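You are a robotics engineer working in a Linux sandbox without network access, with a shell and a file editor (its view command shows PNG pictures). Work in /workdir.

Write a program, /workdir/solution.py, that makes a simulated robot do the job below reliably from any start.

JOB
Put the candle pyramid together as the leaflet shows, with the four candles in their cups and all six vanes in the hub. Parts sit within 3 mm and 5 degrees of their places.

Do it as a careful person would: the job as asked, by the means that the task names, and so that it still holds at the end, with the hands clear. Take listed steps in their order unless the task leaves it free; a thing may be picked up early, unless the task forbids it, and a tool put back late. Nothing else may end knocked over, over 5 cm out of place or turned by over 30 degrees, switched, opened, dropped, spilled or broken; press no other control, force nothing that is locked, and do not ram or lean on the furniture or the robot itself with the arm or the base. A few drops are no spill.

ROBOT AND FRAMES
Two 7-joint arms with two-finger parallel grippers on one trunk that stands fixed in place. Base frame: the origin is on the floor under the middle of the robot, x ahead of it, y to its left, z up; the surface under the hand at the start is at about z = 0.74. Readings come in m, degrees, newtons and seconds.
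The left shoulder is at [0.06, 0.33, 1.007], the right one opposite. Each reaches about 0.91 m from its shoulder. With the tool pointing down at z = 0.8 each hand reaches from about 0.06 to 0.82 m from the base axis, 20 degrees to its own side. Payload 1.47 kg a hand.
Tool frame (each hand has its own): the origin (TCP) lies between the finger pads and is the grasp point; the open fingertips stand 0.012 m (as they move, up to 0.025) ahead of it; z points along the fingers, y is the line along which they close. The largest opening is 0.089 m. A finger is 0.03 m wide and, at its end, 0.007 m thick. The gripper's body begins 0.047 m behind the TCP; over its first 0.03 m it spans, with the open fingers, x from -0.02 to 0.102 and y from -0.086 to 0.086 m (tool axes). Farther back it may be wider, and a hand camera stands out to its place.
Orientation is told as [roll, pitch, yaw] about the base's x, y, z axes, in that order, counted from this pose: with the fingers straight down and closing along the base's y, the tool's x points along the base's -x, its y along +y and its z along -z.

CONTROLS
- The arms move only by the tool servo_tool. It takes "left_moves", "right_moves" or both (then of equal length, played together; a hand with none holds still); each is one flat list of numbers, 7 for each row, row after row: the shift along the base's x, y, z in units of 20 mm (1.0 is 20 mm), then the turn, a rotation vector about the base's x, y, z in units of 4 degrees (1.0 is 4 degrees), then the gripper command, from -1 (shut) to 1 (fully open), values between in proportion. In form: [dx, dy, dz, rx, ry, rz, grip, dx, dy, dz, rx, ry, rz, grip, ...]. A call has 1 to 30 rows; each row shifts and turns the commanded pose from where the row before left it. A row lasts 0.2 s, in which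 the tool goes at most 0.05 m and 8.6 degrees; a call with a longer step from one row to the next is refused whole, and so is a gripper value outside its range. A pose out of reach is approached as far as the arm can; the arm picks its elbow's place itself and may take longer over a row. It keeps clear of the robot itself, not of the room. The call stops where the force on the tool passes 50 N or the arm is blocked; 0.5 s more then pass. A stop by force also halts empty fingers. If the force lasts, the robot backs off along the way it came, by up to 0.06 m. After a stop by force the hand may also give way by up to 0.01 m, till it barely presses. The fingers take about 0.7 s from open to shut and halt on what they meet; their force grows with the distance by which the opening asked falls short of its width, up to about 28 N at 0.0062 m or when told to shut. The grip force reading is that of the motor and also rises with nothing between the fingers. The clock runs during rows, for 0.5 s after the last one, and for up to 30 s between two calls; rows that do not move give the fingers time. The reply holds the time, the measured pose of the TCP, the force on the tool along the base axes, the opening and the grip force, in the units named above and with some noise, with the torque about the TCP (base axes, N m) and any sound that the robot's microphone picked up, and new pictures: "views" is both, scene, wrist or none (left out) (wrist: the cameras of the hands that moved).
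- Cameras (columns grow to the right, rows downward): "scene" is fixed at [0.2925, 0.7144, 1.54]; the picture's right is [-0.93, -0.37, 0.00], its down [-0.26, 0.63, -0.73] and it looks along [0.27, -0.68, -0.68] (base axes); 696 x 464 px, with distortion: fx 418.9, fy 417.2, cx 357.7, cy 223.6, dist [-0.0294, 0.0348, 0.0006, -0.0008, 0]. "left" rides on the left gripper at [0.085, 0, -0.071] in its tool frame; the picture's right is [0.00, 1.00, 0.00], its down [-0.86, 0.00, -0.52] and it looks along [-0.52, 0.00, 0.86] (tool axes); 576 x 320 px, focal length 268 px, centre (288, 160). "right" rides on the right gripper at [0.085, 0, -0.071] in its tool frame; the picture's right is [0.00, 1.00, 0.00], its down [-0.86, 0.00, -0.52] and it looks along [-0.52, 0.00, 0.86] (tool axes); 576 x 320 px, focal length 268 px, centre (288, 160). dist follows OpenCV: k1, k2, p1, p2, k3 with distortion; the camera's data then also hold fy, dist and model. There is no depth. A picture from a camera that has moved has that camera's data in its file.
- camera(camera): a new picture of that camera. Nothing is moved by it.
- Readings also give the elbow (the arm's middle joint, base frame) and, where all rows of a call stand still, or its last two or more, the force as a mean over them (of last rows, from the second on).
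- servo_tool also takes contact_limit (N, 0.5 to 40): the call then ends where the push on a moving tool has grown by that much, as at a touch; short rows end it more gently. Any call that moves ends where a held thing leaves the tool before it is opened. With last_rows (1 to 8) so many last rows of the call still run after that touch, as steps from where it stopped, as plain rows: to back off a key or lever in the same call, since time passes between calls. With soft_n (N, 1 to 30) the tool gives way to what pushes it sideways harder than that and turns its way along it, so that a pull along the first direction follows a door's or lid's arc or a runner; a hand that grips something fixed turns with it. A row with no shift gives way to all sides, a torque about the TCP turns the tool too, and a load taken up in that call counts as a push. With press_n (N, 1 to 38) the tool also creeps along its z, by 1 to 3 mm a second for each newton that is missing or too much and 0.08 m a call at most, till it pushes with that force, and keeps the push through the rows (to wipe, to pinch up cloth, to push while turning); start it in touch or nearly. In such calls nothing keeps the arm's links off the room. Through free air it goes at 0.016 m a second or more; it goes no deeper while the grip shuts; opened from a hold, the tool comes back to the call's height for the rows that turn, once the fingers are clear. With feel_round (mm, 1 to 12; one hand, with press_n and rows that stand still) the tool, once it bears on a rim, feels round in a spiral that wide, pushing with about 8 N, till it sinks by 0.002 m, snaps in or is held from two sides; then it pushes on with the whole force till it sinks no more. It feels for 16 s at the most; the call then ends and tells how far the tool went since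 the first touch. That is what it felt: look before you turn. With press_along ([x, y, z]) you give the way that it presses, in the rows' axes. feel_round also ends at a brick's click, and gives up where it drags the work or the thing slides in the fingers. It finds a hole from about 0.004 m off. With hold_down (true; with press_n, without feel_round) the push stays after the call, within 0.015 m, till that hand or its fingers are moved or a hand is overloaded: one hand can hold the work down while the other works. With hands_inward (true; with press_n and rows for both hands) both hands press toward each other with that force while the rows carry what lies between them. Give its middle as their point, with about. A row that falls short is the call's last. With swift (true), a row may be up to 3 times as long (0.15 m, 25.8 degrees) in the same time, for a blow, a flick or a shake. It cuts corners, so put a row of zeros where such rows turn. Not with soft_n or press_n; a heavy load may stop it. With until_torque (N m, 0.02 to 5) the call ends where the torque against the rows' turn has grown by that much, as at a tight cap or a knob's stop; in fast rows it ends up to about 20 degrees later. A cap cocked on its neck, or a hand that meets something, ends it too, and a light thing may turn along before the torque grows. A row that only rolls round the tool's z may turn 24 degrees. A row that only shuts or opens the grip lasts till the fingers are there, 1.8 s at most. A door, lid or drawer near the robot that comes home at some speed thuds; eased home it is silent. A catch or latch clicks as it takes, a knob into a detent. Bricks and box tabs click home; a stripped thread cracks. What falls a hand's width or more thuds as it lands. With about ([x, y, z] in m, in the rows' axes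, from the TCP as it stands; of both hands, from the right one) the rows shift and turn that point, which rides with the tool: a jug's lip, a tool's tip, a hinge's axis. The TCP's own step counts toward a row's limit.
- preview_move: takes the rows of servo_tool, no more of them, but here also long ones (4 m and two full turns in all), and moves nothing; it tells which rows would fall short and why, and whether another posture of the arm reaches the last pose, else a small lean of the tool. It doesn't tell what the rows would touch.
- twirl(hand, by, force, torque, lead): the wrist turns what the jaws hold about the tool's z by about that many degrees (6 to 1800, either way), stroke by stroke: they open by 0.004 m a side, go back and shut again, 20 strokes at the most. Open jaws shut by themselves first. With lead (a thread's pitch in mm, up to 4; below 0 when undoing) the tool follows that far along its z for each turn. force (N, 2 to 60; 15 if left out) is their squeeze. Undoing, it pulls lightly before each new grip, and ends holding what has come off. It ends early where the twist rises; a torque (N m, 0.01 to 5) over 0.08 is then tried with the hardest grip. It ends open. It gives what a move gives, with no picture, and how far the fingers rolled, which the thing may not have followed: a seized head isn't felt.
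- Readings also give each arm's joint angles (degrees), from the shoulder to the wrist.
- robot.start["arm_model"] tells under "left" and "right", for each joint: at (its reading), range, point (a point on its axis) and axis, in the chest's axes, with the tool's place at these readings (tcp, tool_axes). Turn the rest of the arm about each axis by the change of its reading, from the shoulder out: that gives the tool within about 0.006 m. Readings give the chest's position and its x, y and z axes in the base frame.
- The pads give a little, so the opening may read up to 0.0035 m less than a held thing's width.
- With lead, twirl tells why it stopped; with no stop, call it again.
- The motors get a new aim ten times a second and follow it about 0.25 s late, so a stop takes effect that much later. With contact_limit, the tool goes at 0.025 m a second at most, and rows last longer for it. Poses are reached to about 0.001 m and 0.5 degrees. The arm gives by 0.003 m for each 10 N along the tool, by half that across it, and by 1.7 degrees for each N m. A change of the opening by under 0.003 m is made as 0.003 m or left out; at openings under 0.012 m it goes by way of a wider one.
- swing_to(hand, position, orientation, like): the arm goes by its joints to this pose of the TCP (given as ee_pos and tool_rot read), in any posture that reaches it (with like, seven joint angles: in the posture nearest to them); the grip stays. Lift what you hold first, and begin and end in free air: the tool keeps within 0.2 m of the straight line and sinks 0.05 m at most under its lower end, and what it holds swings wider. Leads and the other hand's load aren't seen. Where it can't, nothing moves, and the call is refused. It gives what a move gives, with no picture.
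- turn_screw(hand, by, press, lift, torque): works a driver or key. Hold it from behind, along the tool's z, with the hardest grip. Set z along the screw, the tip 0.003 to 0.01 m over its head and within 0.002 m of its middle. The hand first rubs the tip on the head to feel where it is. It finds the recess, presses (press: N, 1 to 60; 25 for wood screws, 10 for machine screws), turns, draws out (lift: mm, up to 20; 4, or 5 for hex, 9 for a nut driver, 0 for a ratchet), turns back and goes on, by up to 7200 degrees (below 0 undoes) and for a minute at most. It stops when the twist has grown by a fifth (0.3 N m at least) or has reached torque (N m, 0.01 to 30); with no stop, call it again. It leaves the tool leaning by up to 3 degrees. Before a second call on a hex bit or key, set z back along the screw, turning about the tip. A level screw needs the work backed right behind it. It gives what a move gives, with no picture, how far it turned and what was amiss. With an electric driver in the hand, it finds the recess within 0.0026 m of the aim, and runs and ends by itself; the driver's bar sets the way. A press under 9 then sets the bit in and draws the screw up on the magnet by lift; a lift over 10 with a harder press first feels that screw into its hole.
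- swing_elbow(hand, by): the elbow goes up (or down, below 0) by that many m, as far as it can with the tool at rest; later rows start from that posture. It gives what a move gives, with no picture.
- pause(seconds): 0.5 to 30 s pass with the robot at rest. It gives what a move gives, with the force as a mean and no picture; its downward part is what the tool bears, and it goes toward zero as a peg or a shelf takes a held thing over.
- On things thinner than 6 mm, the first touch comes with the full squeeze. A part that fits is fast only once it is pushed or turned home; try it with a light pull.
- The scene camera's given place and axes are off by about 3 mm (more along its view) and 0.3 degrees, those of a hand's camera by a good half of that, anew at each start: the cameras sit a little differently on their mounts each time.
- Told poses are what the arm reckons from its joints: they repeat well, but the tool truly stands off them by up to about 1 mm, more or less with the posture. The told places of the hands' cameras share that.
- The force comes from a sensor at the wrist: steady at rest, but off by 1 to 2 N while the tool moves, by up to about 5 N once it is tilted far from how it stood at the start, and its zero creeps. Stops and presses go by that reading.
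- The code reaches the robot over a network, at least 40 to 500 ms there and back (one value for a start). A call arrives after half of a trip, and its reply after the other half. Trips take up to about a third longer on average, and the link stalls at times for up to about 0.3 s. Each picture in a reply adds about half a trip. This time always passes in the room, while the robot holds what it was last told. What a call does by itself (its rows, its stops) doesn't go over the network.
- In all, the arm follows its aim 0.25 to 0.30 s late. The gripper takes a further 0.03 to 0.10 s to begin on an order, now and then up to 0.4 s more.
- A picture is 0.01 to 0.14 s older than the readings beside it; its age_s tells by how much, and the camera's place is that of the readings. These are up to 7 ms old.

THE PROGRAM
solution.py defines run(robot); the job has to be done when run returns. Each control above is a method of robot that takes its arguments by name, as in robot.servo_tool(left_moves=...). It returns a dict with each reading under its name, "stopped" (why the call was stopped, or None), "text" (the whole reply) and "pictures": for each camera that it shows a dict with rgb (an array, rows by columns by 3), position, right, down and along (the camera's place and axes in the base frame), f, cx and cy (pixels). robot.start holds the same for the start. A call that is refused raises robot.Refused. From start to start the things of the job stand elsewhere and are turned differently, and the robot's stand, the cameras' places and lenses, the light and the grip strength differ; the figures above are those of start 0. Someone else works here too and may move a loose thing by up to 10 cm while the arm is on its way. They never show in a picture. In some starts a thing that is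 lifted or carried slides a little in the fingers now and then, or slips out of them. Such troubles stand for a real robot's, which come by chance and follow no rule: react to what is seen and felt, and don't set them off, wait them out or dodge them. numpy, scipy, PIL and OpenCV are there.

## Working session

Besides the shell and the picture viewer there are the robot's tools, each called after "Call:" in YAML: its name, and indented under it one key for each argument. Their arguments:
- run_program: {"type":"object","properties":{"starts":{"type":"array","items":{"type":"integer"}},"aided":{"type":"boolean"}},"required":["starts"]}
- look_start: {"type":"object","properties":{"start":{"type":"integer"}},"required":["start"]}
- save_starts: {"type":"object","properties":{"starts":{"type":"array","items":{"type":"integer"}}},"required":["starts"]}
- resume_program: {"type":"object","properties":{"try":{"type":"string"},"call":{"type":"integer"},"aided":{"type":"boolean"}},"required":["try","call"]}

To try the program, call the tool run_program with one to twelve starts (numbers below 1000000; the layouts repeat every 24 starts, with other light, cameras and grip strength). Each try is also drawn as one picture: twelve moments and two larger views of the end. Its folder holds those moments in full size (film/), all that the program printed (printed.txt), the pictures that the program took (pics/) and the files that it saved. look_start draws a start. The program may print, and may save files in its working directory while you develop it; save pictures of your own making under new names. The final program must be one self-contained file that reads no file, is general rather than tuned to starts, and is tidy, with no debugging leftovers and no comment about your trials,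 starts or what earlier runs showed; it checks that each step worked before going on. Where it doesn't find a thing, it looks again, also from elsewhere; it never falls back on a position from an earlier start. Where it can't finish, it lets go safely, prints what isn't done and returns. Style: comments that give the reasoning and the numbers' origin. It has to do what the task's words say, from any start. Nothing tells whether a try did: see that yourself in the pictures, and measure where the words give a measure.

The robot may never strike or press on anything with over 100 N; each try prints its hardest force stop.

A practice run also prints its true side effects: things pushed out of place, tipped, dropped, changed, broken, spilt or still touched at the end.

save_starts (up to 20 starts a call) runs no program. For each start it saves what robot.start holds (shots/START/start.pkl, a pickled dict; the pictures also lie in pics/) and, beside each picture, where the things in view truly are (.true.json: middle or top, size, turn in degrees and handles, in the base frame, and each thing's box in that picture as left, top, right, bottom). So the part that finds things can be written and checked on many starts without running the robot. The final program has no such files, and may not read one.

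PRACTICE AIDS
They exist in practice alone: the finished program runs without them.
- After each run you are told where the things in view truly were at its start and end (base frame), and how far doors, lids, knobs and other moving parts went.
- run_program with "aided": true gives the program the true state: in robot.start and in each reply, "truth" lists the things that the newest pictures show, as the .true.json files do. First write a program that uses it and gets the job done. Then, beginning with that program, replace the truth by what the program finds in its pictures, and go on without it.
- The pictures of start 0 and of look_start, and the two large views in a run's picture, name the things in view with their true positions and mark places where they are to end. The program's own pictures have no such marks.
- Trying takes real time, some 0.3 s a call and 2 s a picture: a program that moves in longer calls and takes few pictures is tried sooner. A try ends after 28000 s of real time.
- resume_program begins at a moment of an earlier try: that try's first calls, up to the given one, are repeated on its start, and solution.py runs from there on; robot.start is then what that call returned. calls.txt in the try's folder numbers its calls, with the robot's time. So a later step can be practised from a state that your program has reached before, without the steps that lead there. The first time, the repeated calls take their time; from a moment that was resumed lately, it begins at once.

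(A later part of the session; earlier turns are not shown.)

```bash
cd /workdir && cat src/g_look.py && cat dev/chat2.py
```

```text
# ---------------------------------------------------------------------------
# Looking: the survey of the mat, and close measurements of single parts.
# ---------------------------------------------------------------------------

LOOK_DOWN = frame(axes=np.array([[0, -1, 0], [-1, 0, 0], [0, 0, -1.0]]))
# Views that cover one half of the mat, each spot from several sides: the point looked
# at (x, y to the arm's side), the camera's distance, its azimuth and its lean.
SURVEY = [(0.36, 0.42, 0.45, 0, -18), (0.56, 0.44, 0.45, 0, -10), (0.76, 0.42, 0.46, 0, 3),
          (0.75, 0.14, 0.46, -15, 3), (0.55, 0.08, 0.45, -20, -12), (0.37, 0.12, 0.45, -15, -20)]
SECOND_LOOK = [(0.34, 0.3, 0.42, 30, -25), (0.6, 0.55, 0.44, 35, 5), (0.88, 0.5, 0.52, 15, 22),
               (0.9, 0.22, 0.54, -10, 24), (0.7, -0.02, 0.48, -35, 14), (0.4, -0.05, 0.44, -50, 8)]
# How loosely a seated part sits in its carrier, in its own axes. Holes are about 0.3 mm too wide.
PLAY = {"turntable": spread((0.3, 0.3, 0.7), (1, 1, 0)), "tree": spread((0.5, 0.5, 2), (1, 1, 0)),
        "pillar": spread((0.3, 0.3, 1), (0.4, 0.4, 0)), "bar": spread((0.7, 0.7, 1), (0.15, 0.15, 0.3)),
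        "candle": spread((1, 1, 2), (2, 2, 0)), "hub": spread((0.6, 0.6, 2), (1, 1, 5)),
        "vane": spread((0.4, 0.4, 2), (2, 2, 1.5)), "base": spread((2, 2, 0.8), (0.1, 0.1, 1.5))}


def looking(target, distance, azimuth, lean):
    """The tool's pose when its camera looks at the target, leaning from straight down towards the azimuth."""
    return frame(target) @ turn("z", azimuth) @ turn("y", -lean) @ LOOK_DOWN @ shift(z=-distance) @ inverse(CAMERA)


def carriers(part):
    """The part and those under it, down to the base."""
    return [part] + (carriers(part.seat.carrier) if part.seat else [])


def displace(rig, part, pose):
    """Give a part a new pose; what it carries goes along."""
    motion = pose @ inverse(part.pose)
    for other in rig.parts:
        if part in carriers(other):
            other.pose = motion @ other.pose


def forget(rig, part):
    """Take a part off the list, with what it carried, so that the next survey searches for them."""
    rig.parts = [other for other in rig.parts if part not in carriers(other)]


def pinch(arm):
    """The spot where the pads hold a part. It can slide between them and turn about their normal."""
    return arm.tool @ shift(z=fingertip(arm.opening) - 0.012)


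def refit(rig, views, parts, reach=5):
    """Fit these parts together to the pictures and correct their poses. Returns for each part
    how well the pictures show its edges (0 to 1), or None where it is hidden.

    The first picture counts as exact; the others may be off as a whole, as the arms'
    readings are. So the parts' places to each other come out better than their places in the room.
    """
    motions = []  # for each: a frame as it stands, where it is expected, and how far it may be from there
    for part in parts:
        holder = next((arm for arm in rig.arms if arm.held is part), None)
        if holder:
            sigma = spread(3, 6) if holder.grip.rough else spread((2, 0.3, 2), (0.5, 1, 0.5))
            motions.append((pinch(holder), pinch(holder), sigma))
        elif part.seat:
            if part.kind in (*ROUND, "hub"):
                part.seat.local = part.seat.local @ turn("z", heading(inverse(part.seat.pose) @ part.pose))
            motions.append((part.pose, part.seat.pose, PLAY[part.kind]))
        elif part.kind == "base":
            motions.append((part.pose, shift(*part.pose[:2, 3], TABLE) @ turn("z", heading(part.pose)), PLAY["base"]))
        else:
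            tips = 2 if part.kind == "turntable" or (part.kind == "vane" and tilt(part.pose) > 10) else 0.3
            motions.append((frame(part.middle), frame(part.middle), spread((2.5, 2.5, 0.7), (tips, tips, 2.5))))
    motions += [(frame(parts[0].middle), frame(parts[0].middle), spread(0.8, 0.1))] * (len(views) - 1)
    origins, pivots, sigmas = zip(*motions)
    undo = [inverse(origin) for origin in origins]

    def motion(indices, unknowns):
        total = np.eye(4)
        for k in indices:
            total = pivots[k] @ nudge(unknowns[6 * k:6 * k + 6]) @ undo[k] @ total
        return total

    def chain(part):
        return [parts.index(link) for link in carriers(part) if link in parts]

    sightings = [Sighting(view, part.shape, lambda u, links=chain(part) + [len(parts) + v - 1] * (v > 0), pose=part.pose:
                          motion(links, u) @ pose, rig.blockers(part))
                 for v, view in enumerate(views) for part in parts]
    start = np.concatenate([as_step(inverse(pivot) @ origin) for pivot, origin in zip(pivots, origins)])
    fit = fit_edges(sightings, np.concatenate(sigmas), reach, start)
    for part, pose in [(part, motion(chain(part), fit.unknowns) @ part.pose) for part in rig.parts]:
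        part.pose = pose
    for arm in rig.arms:
        if arm.held:
            arm.hold = inverse(arm.tool) @ arm.held.pose
    shown = [fit.shown[fit.owners % len(parts) == k] for k in range(len(parts))]
    fitted(rig, views, parts, fit, shown)  #D
    return {part: edges.mean() if len(edges) > 20 else None for part, edges in zip(parts, shown)}


def best_guess(rig, views, parts, guesses, pivot, sigma):
    """Of these motions of the frame `pivot`, the one that lays the most of the parts' edges on
    the pictures, after a fit. The first guess, the likeliest, has a head start."""
    def fit_from(guess):
        return fit_edges([Sighting(view, part.shape, lambda u, part=part: pivot @ guess @ nudge(u) @ inverse(pivot) @ part.pose,
                                   rig.blockers(*parts)) for view in views for part in parts], sigma, reach=7)

    fits = [fit_from(guess) for guess in guesses]
    index = int(np.argmax([fit.support + 0.04 * (fit is fits[0]) for fit in fits]))
    dbg("      guess", parts[0].kind, fmt(guesses[index] @ nudge(fits[index].unknowns)), [round(float(fit.support), 2) for fit in fits][:12])  #D
    return pivot @ guesses[index] @ nudge(fits[index].unknowns) @ inverse(pivot)


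def find_rotor(rig, views):
    """The hub turns at a touch. The colour of its vanes tells roughly where to, else its slots do."""
    hub, vanes = rig.one("hub"), [vane for vane in rig.all_of("vane") if vane.seat]
    held = [(arm.held.shape, arm.held.pose) for arm in rig.arms if arm.held]

    def colour(angle):
        motion = hub.pose @ turn("z", angle) @ inverse(hub.pose)
        return sum(fill(views, Part("vane", motion @ vane.pose), held) for vane in vanes)

    angles = sorted(range(4, 360, 4), key=colour)[-4:] if vanes else range(6, 60, 6)
    motion = best_guess(rig, views, [hub] + vanes, [turn("z", angle) for angle in (0, *angles)], hub.pose,
                        spread(1.5, (0.5, 0.5, 4)))
    displace(rig, hub, hub.pose @ turn("z", heading(inverse(hub.pose) @ motion @ hub.pose)))


def find_in_hand(rig, arm, views):
    """Search for a held part that has slid down or swung round between the pads."""
    down = inverse(arm.tool)[:3, :3] @ -UP * (1, 0, 1)
    # From one guess to the next its far end moves by 5 mm, which a fit can bridge.
    length = np.linalg.norm(carry(arm.held.pose, arm.held.shape.corners) - pinch(arm)[:3, 3], axis=1).max()
    guesses = [frame(down * slide) @ turn("y", swing * sign) for slide in (0, 0.007, 0.014)
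               for swing in np.arange(0, 36, np.degrees(0.005 / length)) for sign in (1, -1)[:1 + (swing > 0)]]
    motion = best_guess(rig, views, [arm.held], guesses, pinch(arm), spread((3, 0.5, 3), (1, 4, 1)))
    arm.held.pose = motion @ arm.held.pose
    arm.hold = inverse(arm.tool) @ arm.held.pose


def borne_out(rig, views, part, support):
    """Whether a part's edges and colour are where they should be. What is hidden is taken on trust."""
    return support is None or (support > CLEARLY_SHOWN and fill(views, part, rig.blockers(part)) > 0.45)


def clearly_gone(rig, views, part, support):
    return support is not None and support < 0.3 and fill(views, part, rig.blockers(part)) < 0.4


def settle(part):
    """One picture tells distance poorly, but a loose part lies on the mat or stands square in the rack."""
    racked = shift(*part.pose[:2, 3], TABLE) @ turn("z", heading(part.pose)) @ RACKED
    if tilt(part.pose) > 10 and abs(over_mat(part)) < 0.0035:
        part.pose = shift(z=-over_mat(part)) @ part.pose
    elif part.kind == "vane" and tilt(part.pose) < 10 and gap(part.pose, racked) < 0.005:
        part.pose = racked


def viewpoints(rig, arm, points, other_tools, distances):
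    """Tool poses from which the arm's camera sees these points well, the best first. They keep clear
    of the other hand at each of `other_tools`. They look along the line that its fingers close on,
    which shows what its own camera can't: how far away things are, and how a held part has swung."""
    centre, other = points.mean(axis=0), rig.other(arm)
    tools = np.array([looking(centre, distance, azimuth, lean) for distance in distances
                      for azimuth in range(0, 360, 15) for lean in (-75, -65, -50, -35, 0, 20)])
    eyes = (tools @ CAMERA)[:, :3, 3]
    prices = 15 * np.linalg.norm(eyes - centre, axis=1) - 4 * np.abs(unit(eyes - centre) @ other.tool[:3, 1])
    posture = arm.posture(tools)
    # The wrist keeps ahead of the robot's mast, which stands at x = -0.1 m.
    prices += np.where((posture.strain < 0.9) & (posture.wrist[:, 0] > 0.03), 2 * posture.strain ** 2, np.inf)
    _left = []  #D
    for tool in other_tools:
        fit = np.isfinite(prices)
        _left.append(int(fit.sum()))  #D
        if not fit.any():
            dbg("   VIEWPOINTS none", _left, fmt(other.tool), other.opening)  #D
            return []
        spare = np.zeros(len(tools))
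        spare[fit] = rig.room(arm, tools[fit], FULL_OPENING, other_tool=(tool, other.opening))
        prices[spare < 0.012] = np.inf
    best = [index for (index,) in ranked(prices)[:60]]
    dbg("   VIEWPOINTS", int(np.isfinite(prices).sum()), distances, other.held and other.held.kind)  #D
    for index in best:
        hidden = np.zeros(len(points), bool)
        for shape, pose in rig.blockers() + other.outline:
            hidden |= shape.hides(carry(inverse(pose), points), carry(inverse(pose), eyes[index]))
        prices[index] += 8 * hidden.mean()
    return tools[sorted(best, key=lambda index: prices[index])]


def watch(rig, arm, points, other_tools, near=(0.18, 0.23, 0.3)):
    """Bring the free hand's camera to bear on the points, from farther off
    where the other arm leaves no room nearby. Tells whether it could."""
    for distances in (near, (0.35, 0.4, 0.46)):
        if any(rig.try_travel(arm, tool, FULL_OPENING) for tool in viewpoints(rig, arm, points, other_tools, distances)[:5]):
            return True
    rig.park(arm)
    return False


def look_over(rig, spots):
    """Pictures of the mat from each free hand, taken from higher up where the pyramid is in the way."""
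    views = {arm: [] for arm in rig.arms if not arm.held}
    for arm in rig.arms:
        rig.park(arm)
    for arm in views:
        rig.set_opening(arm, FULL_OPENING)
        for x, y, distance, azimuth, lean in spots:
            for more in (0, 0.04, 0.08):
                tool = looking((x, y * arm.side, TABLE), distance + more, azimuth * arm.side, lean)
                if rig.room(arm, tool[None], FULL_OPENING)[0] > 0.02 and rig.try_travel(arm, tool):
                    views[arm].append(rig.snap(arm))
                    break
        rig.park(arm)
    return views


def calibrate(rig, by_arm):
    """Find how each camera sits on its hand."""
    for views in by_arm.values():
        fit_mount(views)
    base = Search(Votes(sum(by_arm.values(), [])), "base").best([])
    for arm, views in by_arm.items():
        arm.mount, fit = fit_mount(views, base.part if base.quality > 1 else None)
        dbg("mount", arm.name, fmt(arm.mount), "%.2f" % fit.support)  #D


def still_there(rig, votes, part):
    views = [view for view in votes.nearest_views(part, rig.blockers(part)) if np.linalg.norm(view.eye - part.middle) < 0.6]
    if views and part.kind == "hub" and part.seat:
        find_rotor(rig, views)
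    # Seated parts hide each other from above; they are checked from close by while the work goes on.
    if not views or part.seat or any(arm.held is part for arm in rig.arms):
        return True
    return borne_out(rig, views, part, refit(rig, views, [part], reach=4)[part])


def survey(rig):
    """Bring the list of things up to date: keep those that are still there, and search for the rest."""
    views = []
    for spots in (SURVEY, SECOND_LOOK):
        by_arm = look_over(rig, spots)
        if rig.mat is None:
            calibrate(rig, by_arm)
        views += sum(by_arm.values(), [])
        votes = Votes(views)
        rig.mat = rig.mat or votes.mat_corners()
        votes.claim_beyond(*rig.mat)
        for base in rig.all_of("base"):
            if not still_there(rig, votes, base):
                found = Search(votes, "base").best([])
                if found.quality > 0.7:
                    displace(rig, base, max(found.part.pose @ spins("bar"), key=lambda pose: pose[:3, 0] @ base.pose[:3, 0]))
        known = rig.all_of("leaflet", "base") or list(filter(None, [votes.leaflet()]))
        # A part may have been missed because its holder was placed wrongly, so a second look finds these anew.
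        trusted = rig.all_of(*STEPS, *HOLDERS) if spots is SURVEY else rig.all_of(*STEPS)
        known += [part for part in trusted if still_there(rig, votes, part)]
        [dbg("   GONE", part.kind, part.middle.round(3)) for part in rig.parts if part not in known]  #D
        take_stock(votes, known)
        rig.parts = known
        for part in rig.all_of(*STEPS):
            settle(part)
        if all(len(rig.all_of(kind)) >= count for kind, count in KIT.items()):
            break
import numpy as np, time, collections
def tr(r):
    t=r.get('truth'); t=(t['things'] if isinstance(t,dict) else t) or []
    b=[x for x in t if x['name']=='pyramid base'][0]
    p=min([x for x in t if x['name']=='pillar'],key=lambda x:np.linalg.norm(np.array(x['centre'])-r['right_ee_pos']),default=dict(centre=[0,0,0],tilt=90,yaw=0))
    return b,p
def run(robot):
    r=robot.start
    G=lambda w: round(2*w/88.8-1,5)
    rnd=np.random.default_rng(int(time.time()))
    home=np.array(r['right_ee_pos']); res=collections.defaultdict(list); log=open('log.txt','w')
    def row(d=(0,0,0),rv=(0,0,0),grip=-1): return [*(np.array(d)/0.02),*(np.array(rv)/4),grip]
    def mv(rows,**k): return robot.servo_tool(right_moves=rows,**k)
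    off=(home-tr(r)[1]['centre'])[:2]
    r=mv(row(grip=G(19))*4); r=mv(row(grip=G(26))*2)
    for k in range(N):
        b,p=tr(r)
        if p['centre'][2]<0.84 or p.get('tilt',0)>5 or np.linalg.norm(np.subtract(p['centre'],r['right_ee_pos']))>0.09: print('out',k);break
        goal=np.r_[np.array(p['centre'])[:2]+off,home[2]-0.0005]
        r=mv(row(goal-r['right_ee_pos'],grip=G(26))+row(grip=G(26))+row()*2)
        mode=MODES[k%len(MODES)]; dz,t,widths=mode; a=rnd.uniform(0,6.28)
        rv=np.array([np.cos(a)*t,np.sin(a)*t,4])
        time.sleep(rnd.random()*0.2)
        r=mv(row((0,0,0.0007),rv)+row()*2,about=[-off[0],-off[1],-0.135]); F0=r['right_wrist_force'][2]
        for _ in range(6 if dz else 0):
            r=mv(row((0,0,-0.0003))*2,contact_limit=4)
            if r['right_wrist_force'][2]>F0+dz: break
        b0,p0=tr(r); F=r['right_wrist_force']
        r=mv(sum([row(grip=G(w))*5 for w in widths],[])); w=r['right_gripper_width']
        r=mv(row((0,0,0),grip=G(max(26,widths[-1])))+row((0,0,0),-rv,grip=G(26))+row(grip=G(26)),about=[-off[0],-off[1],-0.135]); b,p=tr(r)
        moved=int(round(1000*np.linalg.norm(np.subtract(b['centre'],b0['centre'])))); spin=int((p['yaw']-p0['yaw']+180)%360-180)
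        print(mode,round(np.degrees(a)),p0['centre'][2],p0['tilt'],p0['yaw'],F,w,'->',moved,spin,p['centre'][2],p['tilt'],file=log,flush=True)
        res[mode].append((moved,spin,p['tilt']))
    for m,v in res.items(): print(m,len(v),[x for x in v if x[0]>1 or abs(x[1])>10 or x[2]>1])
N=200
MODES=[(1.0,1.3,(18.2,21.3))]
```

```bash
cd /workdir && cat src/e_motion.py
```

```text
# ---------------------------------------------------------------------------
# The arms: what they can reach, what they would touch, and moving them.
# ---------------------------------------------------------------------------

# Link measures, read from robot.start["arm_model"].
UPPER_ARM, FOREARM, FOREARM_BEND = 0.2977, 0.3512, np.radians(12.75)
WRIST_OFFSET, WRIST_TO_TCP = 0.076, 0.2468
# Near its end stop (175) the last joint makes the arm throw its elbow about.
ROLL_LIMIT = 155
MOST_ROWS = 30  # in one call
TOOL_DOWN = turn("x", 180)  # fingers down, camera towards +x
READING_ZERO = np.diag([-1.0, 1.0, -1.0])  # the tool's axes where its angles read zero


class Trouble(Exception):
    """A step didn't work out; the caller tries it another way or gives up."""


# A search or a fit that is left with nothing to go by ends in one of the latter two; a fresh look cures that as well.
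MISHAPS = (Trouble, ValueError, IndexError)


@dataclass
class Posture:
    strain: np.ndarray  # 0 for an easy posture, over 1 where it can't be reached
    roll: np.ndarray  # angle of the last joint
    elbow: np.ndarray
    wrist: np.ndarray


class Arm:
    def __init__(self, name, start):
        self.name = name
        self.side = 1 if name == "left" else -1
        chest = frame(start["chest position"], np.array(start["chest axes"]).T)
        self.shoulder = carry(chest, start["arm_model"][name]["point"][0])
        self.mount = np.eye(4)  # from the camera's told pose to its true one
        self.grip_command = 1.0
        self.held = None  # the part in the fingers ...
        self.hold = None  # ... its pose in the tool's frame ...
        self.grip = None  # ... and the grip that it was taken with
        self.read(start)
        # It waits beside the mat, where the other arm never needs to go.
        self.rest = frame(self.shoulder + (0.25, 0.2 * self.side, 0.09)) @ turn("z", 40 * self.side) @ TOOL_DOWN

    def read(self, reply):
        angles = reply[f"{self.name}_tool_rot"]
        self.tool = frame(reply[f"{self.name}_ee_pos"],
                          Rotation.from_euler("xyz", angles, degrees=True).as_matrix() @ READING_ZERO)
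        self.opening = reply[f"{self.name}_gripper_width"]
        self.force = np.array(reply[f"{self.name}_wrist_force"])
        self.joints = reply[f"{self.name}_joint angles"]
        self.elbow = np.array(reply[f"{self.name}_elbow"])
        if self.held:
            self.held.pose = self.tool @ self.hold

    @property
    def grip_now(self):
        """The grip as it has turned out."""
        return replace(self.grip, tool=inverse(self.hold))

    @property
    def outline(self):
        """What of the hand may stand in the other camera's way."""
        return [(finger_shadow(round(self.opening, 3)), self.tool), (HAND_BODY, self.tool)]

    def posture(self, tools):
        """The elbow-up posture for each of an array of tool poses."""
        def across(v, axis):
            return unit(v - np.sum(v * axis, axis=-1, keepdims=True) * axis)

        tool_x, tool_z = tools[:, :3, 0], tools[:, :3, 2]
        flange = tools[:, :3, 3] - WRIST_TO_TCP * tool_z
        offset = across(flange - self.shoulder, tool_z)
        # The wrist's sideways offset lies in the plane of forearm and tool, so iterate.
        for _ in range(12):
            wrist = flange - WRIST_OFFSET * offset
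            span = np.linalg.norm(wrist - self.shoulder, axis=1, keepdims=True)
            line = (wrist - self.shoulder) / span
            along = np.clip((UPPER_ARM ** 2 - FOREARM ** 2 + span ** 2) / (2 * span), -UPPER_ARM, UPPER_ARM)
            above = across(UP, line)
            elbow = self.shoulder + along * line + np.sqrt(UPPER_ARM ** 2 - along ** 2) * above
            link = unit(wrist - elbow)
            axis = np.cos(FOREARM_BEND) * link + np.sin(FOREARM_BEND) * np.cross(np.cross(above, line), link)
            previous, offset = offset, unit(offset + across(axis, tool_z))
        roll = np.degrees(np.arctan2(np.sum(np.cross(offset, tool_x) * tool_z, axis=1),
                                     np.sum(offset * tool_x, axis=1)))
        bend = angle_between(axis, tool_z)
        out, from_other = (np.hypot(*(wrist - self.shoulder * (1, side, 1))[:, :2].T) for side in (1, -1))
        strain = np.max([(span[:, 0] - 0.56) / (UPPER_ARM + FOREARM - 0.006 - 0.56),  # stretched out
                         (0.22 - out) / 0.08,  # folded over the shoulder
                         (0.33 - from_other) / 0.08,  # up against the other arm's shoulder
                         (np.abs(roll) - 110) / (ROLL_LIMIT - 110),
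                         (35 - bend) / 20, (bend - 120) / 30,  # the wrist straight or doubled up
                         (offset[:, 2] * -1 - 0.5) / 0.3,  # the wrist flipped over
                         angle_between(previous, offset) / 1.0,
                         np.zeros(len(tools))], axis=0)
        return Posture(strain, roll, elbow, wrist)

    def spheres(self, tools, opening):
        """Centres of the spheres that fill hand and arm for each pose, their radii and room."""
        hand, posture = hand_spheres(round(opening, 3)), self.posture(tools)
        centres = np.einsum("nij,kj->nki", tools[:, :3, :3], hand[:, :3]) + tools[:, None, :3, 3]
        flange = tools[:, :3, 3] - WRIST_TO_TCP * tools[:, :3, 2]
        links = [flange] + [posture.wrist + share * (posture.elbow - posture.wrist) for share in np.linspace(0, 1, 6)]
        links += [(posture.elbow + self.shoulder) / 2]
        radii = [0.048, 0.07] + [0.06] * 6
        return (np.concatenate([centres, np.stack(links, axis=1)], axis=1),
                np.r_[hand[:, 3], radii], np.r_[hand[:, 4], [0.015] * len(links)])


@functools.lru_cache(maxsize=None)
def part_spheres(kind):
    """Small spheres over a part's surface, for checking where it is carried."""
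    shape = SHAPES[kind]
    points = np.vstack([shape.corners, shape.surface[0]])
    return points[np.unique(np.round(points / 0.014), axis=0, return_index=True)[1]]


def glide(start, end, extra_turns=0, step=0.012, degrees=3.0):
    """Poses on the straight way from start to end. The turn is split into one about the
    vertical and a tip, so that what is upright at both ends stays upright."""
    x, y, z, w = Rotation.from_matrix(end[:3, :3] @ start[:3, :3].T).as_quat(canonical=True)
    about_vertical = np.degrees(2 * np.arctan2(z, w))
    tip = as_step(turn("z", -about_vertical) @ frame(axes=end[:3, :3] @ start[:3, :3].T))[3:]
    about_vertical += 360 * extra_turns
    count = int(max(gap(start, end) / step, np.hypot(about_vertical, np.degrees(np.linalg.norm(tip))) / degrees)) + 1
    shares = np.arange(1, count + 1)[:, None] / count
    poses = np.tile(np.eye(4), (count, 1, 1))
    poses[:, :3, 3] = start[:3, 3] + shares * (end[:3, 3] - start[:3, 3])
    turns = Rotation.from_rotvec(shares * UP * about_vertical, degrees=True) * Rotation.from_rotvec(shares * tip)
    poses[:, :3, :3] = turns.as_matrix() @ start[:3, :3]
    return poses


def paced(poses, speed):
    """One pose for each row of a move along these poses, at up to `speed` (m a row), easing in and out."""
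    poses = np.array(poses)
    turns = Rotation.from_matrix(poses[:, :3, :3])
    moves = np.c_[np.diff(poses[:, :3, 3], axis=0) / speed,
                  (turns[1:] * turns[:-1].inv()).as_rotvec(degrees=True) / 7]  # a row may turn 8.6 degrees
    steps = np.linalg.norm(moves.reshape(-1, 2, 3), axis=2).max(axis=1)
    # The arm cuts corners, so a right angle is given one more row on either side.
    corners = np.r_[0, angle_between(moves[1:], moves[:-1]) / 90 * (np.minimum(steps[1:], steps[:-1]) > 0.01), 0]
    progress = np.r_[0, np.cumsum(steps + corners[1:] + corners[:-1] + 1e-6)]
    count = int(np.ceil(progress[-1])) + 2
    pace = np.minimum(np.minimum(np.arange(count) + 1, count - np.arange(count) - 0.5) / 2.2, 1)
    marks = np.minimum(np.cumsum(pace) / pace.sum(), 1) * progress[-1]
    return [frame([np.interp(mark, progress, poses[:, k, 3]) for k in range(3)], axes)
            for mark, axes in zip(marks, Slerp(progress, turns)(marks).as_matrix())] + [poses[-1]]


class Router:
    """Ways through free air for one arm, from where it is to a goal. A way is a list of poses."""

    def __init__(self, rig, arm, goal, opening):
        self.arm, self.ends = arm, np.array([arm.tool, goal])
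        self.room = functools.partial(rig.room, arm, opening=opening, loaded=bool(arm.held))
        self.random = np.random.default_rng(len(rig.failures))
        # Near its ends a way may be as tight or as stretched as they are themselves.
        self.strain_allowed = max(1.0, arm.posture(self.ends).strain.max() + 0.03)
        self.end_room = np.minimum(self.room(self.ends), 0.012) - 0.002

    def free_count(self, poses):
        """How many of these poses the arm can go through, one after the other."""
        along = self.arm.posture(poses)
        easy = (along.strain < self.strain_allowed) & (np.abs(np.diff(along.roll, prepend=along.roll[0])) < 40)
        poses = poses[:np.cumprod(easy).sum()]
        from_ends = cdist(poses[:, :3, 3], self.ends[:, :3, 3])
        wanted = np.minimum((self.end_room + 0.15 * np.maximum(from_ends - 0.02, 0)).min(axis=1), 0.02)
        return np.cumprod(self.room(poses) >= wanted).sum() if len(poses) else 0

    def direct(self, a, b):
        """The straight way after a up to b if it is free, turning whichever way round the wrist can."""
        for way in (np.concatenate([[a], glide(a, b, extra_turns)]) for extra_turns in (0, 1, -1)):
            if self.arm.posture(way).strain.max() < self.strain_allowed and self.free_count(way) == len(way):
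                return list(way[1:])
        return None

    def random_aim(self):
        """A pose somewhere between the ends and the resting place, tilted as one of the ends is."""
        places = np.vstack([self.ends[:, :3, 3], self.arm.rest[:3, 3]])
        aim = turn("z", self.random.normal(0, self.random.choice((5, 30, 120)))) @ self.random.choice(self.ends)
        aim[:3, 3] = self.random.uniform(places.min(axis=0) - (0.05, 0.15, 0), places.max(axis=0) + (0.1, 0.15, 0.2))
        return aim

    def shortened(self, way):
        """The way with its detours cut off."""
        for skip in np.unique(np.linspace(1, len(way) - 1, 12).astype(int))[::-1] if len(way) > 2 else []:
            cut = self.direct(way[0], way[skip]) if skip > 1 else way[1:2]
            if cut:
                return way[:1] + cut[:-1] + self.shortened(way[skip:])
        return way

    def search(self, a, b):
        """Grow free ways from both poses towards random aims, until a straight one joins two of them."""
        def nearest(ways, pose):
            differences = (np.array([way[-1] for way in ways]) - pose) * (0.08, 0.08, 0.08, 1)
            return ways[np.argmin(np.sum(differences ** 2, axis=(1, 2)))]

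        trees = [[a]], [[b]]
        for side in (0, 1) * 200:
            aim = self.random_aim()
            way = nearest(trees[side], aim)
            onward = glide(way[-1], aim)[:20]
            count = self.free_count(np.concatenate([way[-1:], onward])) - 2
            trees[side].extend(way + list(onward[:steps]) for steps in range(count, 0, -3))
            if count > 0:
                way = way + list(onward[:count])
                back = nearest(trees[1 - side], way[-1])[::-1]
                joint = self.direct(way[-1], back[0])
                if joint:
                    way = self.shortened(self.shortened(way + joint + back[1:])[::-1])
                    return way if side else way[::-1]
        return None

    def ways(self):
        """The shortest way, then some that lead past an easy pose in front of the shoulder."""
        def between(a, b):
            return self.direct(a, b) or self.search(a, b)

        way = between(*self.ends)
        if way:
            yield way
        for x, y, z in ((0.38, 0, 0.15), (0.36, -0.15, 0.22), (0.32, 0.15, 0.2)):
            via = frame(self.arm.shoulder + (x, y * self.arm.side, z)) @ TOOL_DOWN
            first = self.free_count(via[None]) and between(self.ends[0], via)
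            second = first and between(via, self.ends[1])
            if second:
                yield first + second


class Rig:
    """The robot, and the things it knows of."""

    def __init__(self, robot):
        self.robot = robot
        self.arms = [Arm(name, robot.start) for name in ("right", "left")]
        self.parts = []
        self.mat = None  # its near right and far left corners
        self.room_made = False
        self.failures = []  # the arm and tool pose of each try at a part or a seat that came to nothing

    def other(self, arm):
        return self.arms[1 - self.arms.index(arm)]

    def all_of(self, *kinds):
        return [part for part in self.parts if part.kind in kinds]

    def one(self, kind):
        return self.all_of(kind)[0]

    def blockers(self, *apart_from):
        return [(part.shape, part.pose) for part in self.parts if part not in apart_from]

    def times_failed(self, arm, tools):
        """For each of an array of tool poses, how often one much like it has come to nothing."""
        return sum((np.linalg.norm(tools[..., :3, 3] - pose[:3, 3], axis=-1) < 0.015)
                   & (np.sum(tools[..., :3, :3] * pose[:3, :3], axis=-2).min(axis=-1) > np.cos(np.radians(20)))
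                   for failed, pose in self.failures if failed is arm)

    # --- What a pose would cost -------------------------------------------

    def room(self, arm, tools, opening, ignore=(), loaded=False, other_tool=None):
        """The least spare room (m) of hand and arm at each pose; below zero is too close.

        With `loaded`, the part in the hand counts too. The other arm is taken
        where it stands, or at `other_tool` (a pose and an opening).
        """
        if len(tools) > 100:  # in batches, to keep the tables of distances small
            return np.concatenate([self.room(arm, half, opening, ignore, loaded, other_tool)
                                   for half in np.array_split(tools, 2)])
        centres, radii, keep = arm.spheres(tools, opening)
        # Only the fingers go lower than the wooden holders, which are under 30 mm high.
        floor = TABLE + np.where(radii > 0.011, 0.028, 0.0)
        if loaded:
            points = carry(arm.hold, part_spheres(arm.held.kind))
            carried = np.einsum("nij,kj->nki", tools[:, :3, :3], points) + tools[:, None, :3, 3]
            centres = np.concatenate([centres, carried], axis=1)
            radii, keep = np.r_[radii, np.full(len(points), 0.004)], np.r_[keep, np.full(len(points), 0.002)]
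            floor = np.r_[floor, np.full(len(points), TABLE)]
            ignore = (*ignore, arm.held)
        need = radii + keep
        spare = np.minimum((centres[..., 2] - floor - need).min(axis=1), 0.03)
        flat, within = centres.reshape(-1, 3), np.tile(need + 0.03, len(tools))
        for part in self.parts:
            if part not in ignore:
                distance = part.shape.distance(carry(inverse(part.pose), flat), within)
                spare = np.minimum(spare, (distance.reshape(len(tools), -1) - need).min(axis=1))
        other = self.other(arm)
        other_pose, other_opening = other_tool or (other.tool, other.opening)
        theirs, their_radii, their_keep = other.spheres(other_pose[None], other_opening)
        apart = cdist(flat, theirs[0]) - (their_radii + their_keep)
        return np.minimum(spare, (apart.min(axis=1).reshape(len(tools), -1) - need).min(axis=1))

    def cost(self, arm, tools, opening, **surroundings):
        """A price for each pose: infinite where it is out of reach or too close to something.
        No grip turns out quite as planned, so the limits are a little wider once a part is held."""
        most_strain, least_room = (1.04, -1.5 * MM) if arm.held else (1.0, 0.0)
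        strain = arm.posture(tools).strain
        price = np.full(len(tools), np.inf)
        fit = strain < most_strain
        if fit.any():
            spare = self.room(arm, tools[fit], opening, **surroundings)
            price[fit] = np.where(spare > least_room, 2 * strain[fit] ** 2 + 2 * np.exp(-spare / 0.005), np.inf)
        return price

    # --- Commands -----------------------------------------------------------

    def note(self, reply):
        """Take in a reply's readings. A part that has slipped out has to be found again."""
        for arm in self.arms:
            arm.read(reply)
        for arm in self.arms:
            # The thinnest thing held, a vane's blade, keeps the fingers 2 mm apart.
            if arm.held and arm.opening < MM:
                part, arm.held = arm.held, None
                self.parts.remove(part)
                raise Trouble(f"the {part.kind} has slipped out of the {arm.name} hand")
        return reply

    def rows(self, arm, poses):
        """The moves that lead through these poses, as an argument for the robot."""
        rows = []
        for previous, pose in zip([arm.tool, *poses], poses):
            turned = Rotation.from_matrix(pose[:3, :3] @ previous[:3, :3].T).as_rotvec(degrees=True)
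            rows += [*(pose[:3, 3] - previous[:3, 3]) / 0.02, *turned / 4, arm.grip_command]
        return {f"{arm.name}_moves": np.round(rows, 5).tolist()}

    def send(self, arm, poses, slack=0.006, **options):
        """Run through these poses, one row each. Returns why the robot stopped, if it did."""
        for first in range(0, len(poses), MOST_ROWS):
            batch = poses[first:first + MOST_ROWS]
            reply = self.robot.servo_tool(**self.rows(arm, batch), **options)
            sent(self, arm, batch, reply)  #D
            if self.note(reply)["stopped"] or gap(arm.tool, batch[-1]) > slack:
                return reply["stopped"] or "it fell short"
        return None

    def move(self, arm, poses, slack=0.006):
        stopped = self.send(arm, poses, slack)
        if stopped:
            raise Trouble(f"the {arm.name} arm didn't get where it was sent ({stopped})")

    def straight(self, arm, goal, speed=0.012, slack=0.006):
        self.move(arm, paced([arm.tool, *glide(arm.tool, goal)], speed), slack)

    def feel(self, arm, offsets, limit=4.0):
        """Creep through these offsets from where the tool is, one row each, and tell whether a touch
        stopped it. The stop comes a row late and each millimetre adds 3 N, so rows are kept short."""
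        return bool(self.send(arm, [frame(offset) @ arm.tool for offset in offsets], contact_limit=limit))

    def in_reach(self, arm, way):
        """Ask the robot, which knows its joints' ends and its own body."""
        poses = way[::-((len(way) - 1) // MOST_ROWS + 1)][::-1]
        text = self.robot.preview_move(**self.rows(arm, poses))["text"]
        if "fall short" in text: dbg("      preview:", len(way), text[:300])  #D
        return "fall short" not in text

    def lift_elbow(self, arm):
        """The elbow tends to sag sideways on a long move, where it wasn't planned for."""
        if arm.elbow[2] < arm.posture(arm.tool[None]).elbow[0, 2] - 0.015:
            reply = self.robot.swing_elbow(hand=arm.name, by=0.2)
            sent(self, arm, [arm.tool], reply)  #D
            self.note(reply)

    def try_travel(self, arm, goal, opening=None, then=None):
        """Go to the goal if there is a free way, and the arm can go on from there to the
        pose `then`. An empty hand takes up this opening on the way.

        An arm that can't follow its rows strays from the free way, so the very rows of each call are
        previewed. A long way takes several calls; where the rest of it fails, another is looked for.
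        """
        onward, ahead = [] if then is None else list(glide(goal, then, step=0.03)), []
        for _ in range(8):
            ways = itertools.chain([ahead] * bool(ahead), Router(self, arm, goal, opening or arm.opening).ways())
            choices = (paced([arm.tool, *way], 0.028 if arm.held else 0.04) for way in ways)
            rows = next((rows for rows in choices if self.in_reach(arm, rows + onward)
                         and (len(rows + onward) <= MOST_ROWS or self.in_reach(arm, rows[:MOST_ROWS]))), None)
            if rows is None:
                break
            if opening:
                arm.grip_command = 2 * opening / FULL_OPENING - 1
            self.move(arm, rows[:MOST_ROWS])
            self.lift_elbow(arm)
            ahead = rows[MOST_ROWS:]
            if not ahead:
                return True
        dbg("      no route", arm.name, goal[:3, 3].round(3))  #D
        self.failures += [(arm, pose) for pose in onward[-1:]]
        return False

    def park(self, arm):
        """Take the arm to its resting place; the other goes first if it stands in the way."""
        def gets_there(arm):
            return gap(arm.tool, arm.rest) < 0.02 or self.try_travel(arm, arm.rest)

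        if not (gets_there(arm) or gets_there(self.other(arm)) and gets_there(arm)):
            raise Trouble(f"no free way back for the {arm.name} arm")

    def set_opening(self, arm, opening):
        arm.grip_command = float(np.clip(2 * opening / FULL_OPENING - 1, -1, 1))
        self.send(arm, [arm.tool] * 3)

    def load_on(self, arm):
        """The downward force on the tool, as a mean."""
        self.note(self.robot.pause(seconds=0.8))
        return -arm.force[2]

    def unwind(self):
        """The arms may start with the last joint near its stop: swing each to an easy posture."""
        for arm in self.arms:
            # A swing may sink by 0.05 m, and the leaflet reaches to 0.27 m over the mat.
            self.straight(arm, shift(z=max(0, TABLE + 0.38 - arm.tool[2, 3])) @ arm.tool, 0.03)
        for arm in sorted(self.arms, key=lambda arm: -arm.side * arm.tool[1, 3]):
            goal = shift(z=0.04) @ arm.rest
            angles = Rotation.from_matrix(goal[:3, :3] @ READING_ZERO).as_euler("xyz", degrees=True)
            self.note(self.robot.swing_to(hand=arm.name, position=goal[:3, 3].tolist(), orientation=angles.tolist(),
                                          like=[-40, -35, 0, 125, 0, 90, 0]))

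    def snap(self, arm):
        reply = self.robot.camera(camera=arm.name)
        view = View(reply["pictures"][arm.name], arm, self.other(arm))  #D
        seen(view, reply)  #D
        return view  #D
        return View(reply["pictures"][arm.name], arm, self.other(arm))
```

```bash
cd /workdir && cat src/f_plan.py | sed -n 1,170p; grep -n "PILLAR" src/b_parts.py; cat dev/hooks.py dev/tobar.py dev/far.py
```

```text
# ---------------------------------------------------------------------------
# Planning: which hand takes a part, how, and which seat it goes to.
# ---------------------------------------------------------------------------

# The leaflet's steps in their order: what carries the part, its poses there, how far it slides in.
BAR_SEAT = SOCKET_TOP + PILLAR_LENGTH - 2 * PILLAR_TENON
SHAFT_OVER_BAR = BASE_TOP + SHAFT_LENGTH - BAR_SEAT
STEPS = {
    "turntable": ("base", [shift(z=BASE_TOP * MM)], BEARING_TOP - BASE_TOP),
    "tree": ("turntable", [shift(z=COLLAR_TOP * MM)], SHAFT_LENGTH - COLLAR_TOP),
    "pillar": ("base", [frame(np.r_[at, SOCKET_TOP - PILLAR_TENON] * MM) for at in SOCKETS], PILLAR_TENON),
    "bar": ("base", [shift(z=BAR_SEAT * MM)], SHAFT_OVER_BAR),
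    "candle": ("base", [frame(np.r_[at, BASE_TOP] * MM) for at in CUPS], CUP_TOP - BASE_TOP),
    # The bar guides the shaft's top, and is much easier to see than the shaft itself.
    "hub": ("bar", [shift(z=(SHAFT_OVER_BAR - HUB_BORE) * MM)], HUB_BORE),
    "vane": ("hub", [turn("z", angle) @ shift(SLOT_RADIUS * MM, 0, HUB_TOP * MM) for angle in range(0, 360, 60)],
             VANE_TENON)}
STAND_OFF = 0.06  # the fingers come and go along this straight way
HOVER = 0.025  # a part is brought this far over its seat's mouth, and lifted as far clear of a holder
LIFT = 0.022 + HOVER  # the turntable stands deepest in its holder


def free_seats(rig, kind):
    carrier, poses, depth = STEPS[kind]
    taken = [part.seat.local for part in rig.all_of(kind) if part.seat]
    return [Seat(rig.one(carrier), pose, depth * MM) for pose in poses if all(gap(pose, other) > 0.01 for other in taken)]


@functools.lru_cache(maxsize=None)
def spins(kind):
    """The turns about its z that make no difference to a part in its seat or in the fingers."""
    return np.array([turn("z", angle) for angle in range(0, 360, {"vane": 360, "bar": 180}.get(kind, 15))])


@functools.lru_cache(maxsize=None)
def symmetries(kind):
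    """Pillars and the bar are also the same upside down."""
    middle = frame(SHAPES[kind].middle)
    flipped = middle @ turn("x", 180) @ inverse(middle) @ spins(kind)
    return np.concatenate([spins(kind), flipped]) if kind in ("pillar", "bar") else spins(kind)


@dataclass(eq=False)
class Grip:
    tool: np.ndarray  # the tool's pose in the part's frame
    width: float  # of the part between the pads
    opening: float  # of the fingers as they come to it
    release: float  # and as they leave it in its seat; None if it can't be seated with this grip
    price: float
    rough: bool = False  # the pads don't lie flat on it, so it may turn as they close

    def spun(self, spin):
        return replace(self, tool=spin @ self.tool)

    def clears(self, shape):
        """Whether the open hand stays off the part itself."""
        hand = hand_spheres(round(self.opening, 3))
        return np.all(shape.distance(carry(self.tool, hand[:, :3]), np.full(len(hand), 0.06)) > hand[:, 3] + 0.002)


def grip_at(tips, lean, width, spare, release, price, within=np.eye(4)):
    """A grip that closes along y of the frame `within`, with the middle of the fingertips
    at `tips` (x and z, mm) and the fingers leaning from straight down towards +x."""
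    tool = shift(tips[0] * MM, 0, tips[1] * MM) @ turn("y", -lean) @ TOOL_DOWN @ shift(z=-fingertip(width * MM))
    return Grip(within @ tool, width * MM, (width + spare) * MM, release and (width + release) * MM, price)


def corner_offsets(lean):
    """How far a corner of the 30 mm wide fingertip lies beside and under its middle."""
    return 15 * abs(np.cos(np.radians(lean))), 15 * abs(np.sin(np.radians(lean)))


def round_grips(low, width, lying_height, leans=range(-45, 61, 15)):
    """Grips on a round part that reach down to z = low. The more the fingers lean, the farther
    past the axis they go, except for a part that lies on the mat: there they stop short of it."""
    for lean in leans:
        beside, under = corner_offsets(lean)
        past = np.sign(lean) * (abs(lean) / 3 - 15 + beside)
        # Fingers that lean forwards hide the part's foot from their own camera.
        yield grip_at((past, low + under), lean, width, 22, 18, (max(lean, 0) / 60) ** 2 + (lean / 90) ** 2)
    for lean in (-60, 45, 60, 75, 90):
        beside, under = corner_offsets(lean)
        yield grip_at((np.sign(lean) * (lying_height - 2 - beside), low + under), lean, width, 22, 18, 3.0)


def bar_grips():
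    """Beside the middle hole, where the shaft comes through."""
    for x, lean in itertools.product((-40, 40), range(-45, 61, 15)):
        yield grip_at((x, 2.5 + corner_offsets(lean)[1]), lean, 23.6, 22, 18, (lean / 40) ** 2)


def vane_grips():
    """A vane goes into the hub held by its block. One that lies on its side
    is taken by the blade and passed to the other hand."""
    for side, lean in itertools.product((1, -1), range(-45, 46, 15)):
        facing, under = turn("z", 90 - 90 * side), corner_offsets(lean)[1]
        # The fingers must fit between the blade's root and the blocks of the next vanes.
        for outward in (0.5, 2.5):
            yield grip_at((side * outward + 0.12 * lean, 3 + under), lean, 12, 16, 4, (lean / 35) ** 2, facing)
        for edge, x, depth in itertools.product((90, -90), (60, 78), (-4, 2)):
            across = BLADE @ shift(x * MM) @ turn("x", edge) @ facing
            yield grip_at((0, under - depth), lean, 2, 13, None, 0.3 - depth / 10 + (lean / 45) ** 2, across)


@functools.lru_cache(maxsize=None)
def grips(kind):
    # The heights leave the pads on the widest stretch near each part's top. The
    # tree is held from the side, because the shaft comes up through its tip.
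    found = {"turntable": round_grips(178, 6, 9), "tree": round_grips(36.5, 32, 14, (-60, -45, -35, 50, 60, 70)),
             "pillar": round_grips(116, 18, 9), "candle": round_grips(38, 14, 7), "hub": round_grips(26, 19.6, 14),
             "bar": bar_grips(), "vane": vane_grips()}[kind]
    return [grip for grip in found if grip.clears(SHAPES[kind])]


def rough_grips(rig, part, count=60000):
    """Grips drawn at random for a part that lies awkwardly. The fingers come from above and stay
    off the mat; their pads meet the part at two opposite spots, well inside their edges."""
    if tilt(part.pose) < 10 and over_mat(part) > 0.003:
        return []  # a part that is taken askew jams in its holder
    random = np.random.default_rng(0)
    points, normals = carry(part.pose, part.shape.surface[0]), part.shape.surface[1] @ part.pose[:3, :3].T
    chosen = random.choice(len(points), count)
    y = unit(normals[chosen] + random.normal(0, 0.2, (count, 3))) * random.choice((-1, 1), (count, 1))
    z = unit(y * y[:, 2:] - UP)
    lean = np.radians(random.uniform(-60, 60, (count, 1)))
    z = np.cos(lean) * z + np.sin(lean) * np.cross(y, z)
    tips = np.tile(np.eye(4), (count, 1, 1))
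    tips[:, :3, :3] = np.stack([np.cross(y, z), y, z], axis=2)
    tips[:, :3, 3] = points[chosen] + tips[:, :3, 0] * random.uniform(-0.013, 0.013, (count, 1)) + z * 0.012
    tips = tips[np.abs(y[:, 2]) < 0.7]
    tips = tips[np.min([arm.posture(tips @ shift(z=-0.025)).strain for arm in rig.arms], axis=0) < 1][:4000]

    def between_pads(pose, inset):
        local = carry(inverse(pose), points)
        return local[(np.abs(local[:, 0]) < 0.015 - inset) & (local[:, 2] < -inset) & (local[:, 2] > inset - 0.04)]

    found = []
    for pose in tips:
        across = between_pads(pose, 0)[:, 1]
        corners = list(itertools.product((-0.015, 0.015), (across.min() - 0.013, across.max() + 0.013), [0]))
        pose = shift(z=max(0, TABLE + 0.0012 - carry(pose, corners)[:, 2].min())) @ pose
        inner, outer = between_pads(pose, 0.0015), between_pads(pose, -0.0015)
        if len(inner) < 20:
            continue
        low, high = inner[:, 1].min(), inner[:, 1].max()
        sides = inner[inner[:, 1] < low + 0.001][:, ::2], inner[inner[:, 1] > high - 0.001][:, ::2]
        askew = cdist(*sides).min() / (high - low + 0.002)
        if askew < 0.3 and np.ptp(outer[:, 1]) - 0.003 < high - low < 0.06:
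            width = np.ceil((high - low) / 0.003) * 0.003  # few sizes, so that many are checked at once
            tool = inverse(part.pose) @ pose @ shift(y=(low + high) / 2, z=-fingertip(width))
            price = 2 + 5 * askew + 4 / np.sqrt(min(map(len, sides)))
            found.append(Grip(tool, width, width + 0.011, None, price, rough=True))
    return [grip for grip in found if grip.clears(part.shape)]


def station_costs(rig, arm, part, poses, choices, lift, releasing=False):
    """What it costs to take or leave the part at each pose (columns) with each grip (rows),
    coming straight along the fingers and lifting straight up, the other arm at rest."""
    prices = np.zeros((len(choices), len(poses)))
    tools = poses[None] @ np.array([grip.tool for grip in choices]).reshape(-1, 1, 4, 4)
    shut = np.array([grip.width for grip in choices])
    wide = np.array([grip.release if releasing else grip.opening for grip in choices])
    stages = [(tools, wide), (tools, shut)]
    stages += [(tools @ shift(z=-STAND_OFF * share), wide) for share in (1, 0.6, 0.3)]
    stages += [(shift(z=lift * share) @ tools, shut) for share in (1, 0.6, 0.3)]
    for stage, openings in stages:
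        for opening in set(openings):
            open_ones = np.isfinite(prices) & (openings == opening)[:, None]
12:PILLAR_LENGTH, PILLAR_TENON = 159, 16
52:    for end in (lambda z: z, lambda z: PILLAR_LENGTH - z):
53:        for profile in ([(2.8, 0), (4.9, 4), (4.9, PILLAR_TENON)], [(9, PILLAR_TENON), (9, 31), (7, 34)],
56:        shape.ring(2.8, end(0)).ring(9, end(PILLAR_TENON)).ring(4.9, end(PILLAR_TENON)).ring(9, end(37.5))
import pickle as _pk, time as _time, os as _os
_LOG=None
def dbg(*a):
    global _LOG
    if _LOG is None: _LOG=open('log.txt','w')
    print(*a,file=_LOG,flush=True)
U6=np.array([1e3,1e3,1e3,57.2958,57.2958,57.2958])
def fmt(pose): return str(((as_step(pose)*U6).round(1)+0.0).tolist())
_NAME={'pyramid base':'base','turntable':'turntable','wooden fir tree':'tree','pillar':'pillar','bridge bar':'bar','candle':'candle','vane hub':'hub','vane':'vane'}
_N=[0,0]
def seen(view,reply):
    tr=reply.get('truth');view.truth=(tr['things'] if isinstance(tr,dict) else tr) or []
    _N[0]+=1;view.number=_N[0]
def fitted(rig,views,parts,fit,shown):
    _N[1]+=1
    dbg('    fit %d views'%_N[1],[v.number for v in views],'offs',[(fit.unknowns[6*k:6*k+3]*1000).round(1).tolist() for k in range(len(parts),len(parts)+len(views)-1)])
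    newest=max(views,key=lambda v:v.number)
    T=newest.truth+[t for v in views for t in v.truth]
    for k,p in enumerate(parts):
        c=[t for t in T if _NAME.get(t['name'])==p.kind and np.linalg.norm(p.middle-t['centre'])<0.03]
        t=min(c,key=lambda t:round(np.linalg.norm(p.middle-t['centre']),2),default=None)
        dbg('       %-9s sup %.2f n%4d fill %.2f'%(p.kind,shown[k].mean() if len(shown[k]) else 0,len(shown[k]),fill(views,p,rig.blockers(p))),'d',((fit.unknowns[6*k:6*k+6]*U6).round(1)+0.0).tolist(),
            'T %s tilt %.1f/%.1f'%(((p.middle-t['centre'])*1000).round(1).tolist(),tilt(p.pose),t['tilt']) if t else '')
    if len(views)<=2 and all(np.linalg.norm(v.eye-parts[0].middle)<0.4 for v in views):
        ims=[]
        for v in views:
            im=v.rgb[...,::-1].astype(np.uint8).copy()
            for p in parts:
                px=v.project(carry(p.pose,v.edges_of(p.shape,p.pose,rig.blockers(p))[0])).round().astype(int)
                im[px[:,1],px[:,0]]=(255,255,0)
            ims.append(im)
        cv2.imwrite('fit%03d.jpg'%_N[1],np.hstack(ims),[cv2.IMWRITE_JPEG_QUALITY,92])
_T=[0.0,0]
def sent(rig,arm,poses,reply):
    old=arm.tool; arm.read(reply); _T[0]=reply['time']
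    dev=(arm.elbow-arm.posture(arm.tool[None]).elbow[0])*1000
    dbg("         rows",arm.name,len(poses),"err",fmt(inverse(poses[-1])@arm.tool),"F",arm.force.round(1),"w %.1f"%(arm.opening*1000),'ELB %s'%dev.round() if np.linalg.norm(dev)>70 else '',(reply["stopped"] or "")[:75],"t %.1f"%reply["time"])
def checkpoint(rig):
    _T[1]+=1
    dbg('CHECKPOINT',_T[1],'seated',sum(bool(p.seat) for p in rig.parts),'t %.1f'%_T[0],'cpu %.0f'%_time.process_time(),'rss',__import__('resource').getrusage(0).ru_maxrss//1024)
    if not any(a.held for a in rig.arms):
        _pk.dump(dict(parts=[(p.kind,p.pose,p.seat and (rig.parts.index(p.seat.carrier),p.seat.local,p.seat.depth)) for p in rig.parts],mat=rig.mat,mounts=[a.mount for a in rig.arms],grips=[a.grip_command for a in rig.arms],tools=[a.tool for a in rig.arms],t=_T[0]),open('state%d.pkl'%_T[1],'wb'))
class _Done(Exception): pass
_cp=checkpoint;_run=run
def checkpoint(rig):
    _cp(rig)
    if any(p.seat for p in rig.all_of('bar')): raise _Done()
def run(robot):
    try: _run(robot)
    except _Done: pass
_vp=viewpoints;_mode=[None]
def viewpoints(rig,arm,points,other_tools,distances):
    if _mode[0] is None:
        _mode[0]='far' if rig.one('base').pose[0,3]<0.56 else 'none'; print('MODE',_mode[0])
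    if rig.other(arm).held and (distances[0]<0.3 or _mode[0]=='none'): return []
    return _vp(rig,arm,points,other_tools,distances)
```

```bash
cd /workdir && ls runs | tail -40; for r in runs/055_start8016 runs/055_start8017; do cat $r/printed.txt | tail -12; wc -l $r/calls.txt; done; grep -h "VIEWPOINTS" runs/05[6-8]*/log.txt | awk '{print $2,$3,$4,$5,$6}' | sort | uniq -c | sort -k2 -n | head -40
```

```text
048_start7004
048_start7005
048_start7006
048_start7007
048_start7017
048_start7020
049_start7004
050_start7004
051_start7004
052_start7004
053_start7004
054_start8100
054_start8105
054_start8110
054_start8115
055_start8016
055_start8017
055_start8018
055_start8019
055_start8020
055_start8021
055_start8022
055_start8023
055_start8024
055_start8026
055_start8027
055_start8029
056_start8016
056_start8017
057_start8016
058_start8017
059_start8040
059_start8041
059_start8042
060_start8040
061_start8040
062_start7004
063_start7004
064_start7004
065_start7004
    self.eyes = [arm] + [watcher] * watch(rig, watcher, round_mouth, stations)
                                    ~~~~~^^^^^^^^^^^^^^^^^^^^^^^^^^^^^^^^^^^^^
  File "solution.py", line 1997, in watch
    if any(rig.try_travel(arm, tool, FULL_OPENING) for tool in viewpoints(rig, arm, points, *others)[:5]):
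                                                               ~~~~~~~~~~^^^^^^^^^^^^^^^^^^^^^^^^^^^
  File "solution.py", line 1984, in viewpoints
    spare[fit] = rig.room(arm, tools[fit], FULL_OPENING, other_tool=(tool, other.opening))
                 ~~~~~~~~^^^^^^^^^^^^^^^^^^^^^^^^^^^^^^^^^^^^^^^^^^^^^^^^^^^^^^^^^^^^^^^^^
  File "solution.py", line 1328, in room
    spare = np.minimum(spare, (distance.reshape(len(tools), -1) - need).min(axis=1))
                               ~~~~~~~~~~~~~~~~^^^^^^^^^^^^^^^^
ValueError: cannot reshape array of size 0 into shape (0,newaxis)
127 runs/055_start8016/calls.txt
    self.eyes = [arm] + [watcher] * watch(rig, watcher, round_mouth, stations)
                                    ~~~~~^^^^^^^^^^^^^^^^^^^^^^^^^^^^^^^^^^^^^
  File "solution.py", line 1997, in watch
    if any(rig.try_travel(arm, tool, FULL_OPENING) for tool in viewpoints(rig, arm, points, *others)[:5]):
                                                               ~~~~~~~~~~^^^^^^^^^^^^^^^^^^^^^^^^^^^
  File "solution.py", line 1984, in viewpoints
    spare[fit] = rig.room(arm, tools[fit], FULL_OPENING, other_tool=(tool, other.opening))
                 ~~~~~~~~^^^^^^^^^^^^^^^^^^^^^^^^^^^^^^^^^^^^^^^^^^^^^^^^^^^^^^^^^^^^^^^^^
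  File "solution.py", line 1328, in room
    spare = np.minimum(spare, (distance.reshape(len(tools), -1) - need).min(axis=1))
                               ~~~~~~~~~~~~~~~~^^^^^^^^^^^^^^^^
ValueError: cannot reshape array of size 0 into shape (0,newaxis)
235 runs/055_start8017/calls.txt
      1 23 (0.18, 0.23, 0.3) pillar
      1 24 (0.18, 0.23, 0.3) tree
      1 25 (0.18, 0.23, 0.3) pillar
      1 30 (0.18, 0.23, 0.3) turntable
      2 40 (0.18, 0.23, 0.3) pillar
      1 49 (0.18, 0.23, 0.3) bar
      1 65 (0.18, 0.23, 0.3) turntable
      1 69 (0.18, 0.23, 0.3) tree
      1 102 (0.18, 0.23, 0.3) bar
```

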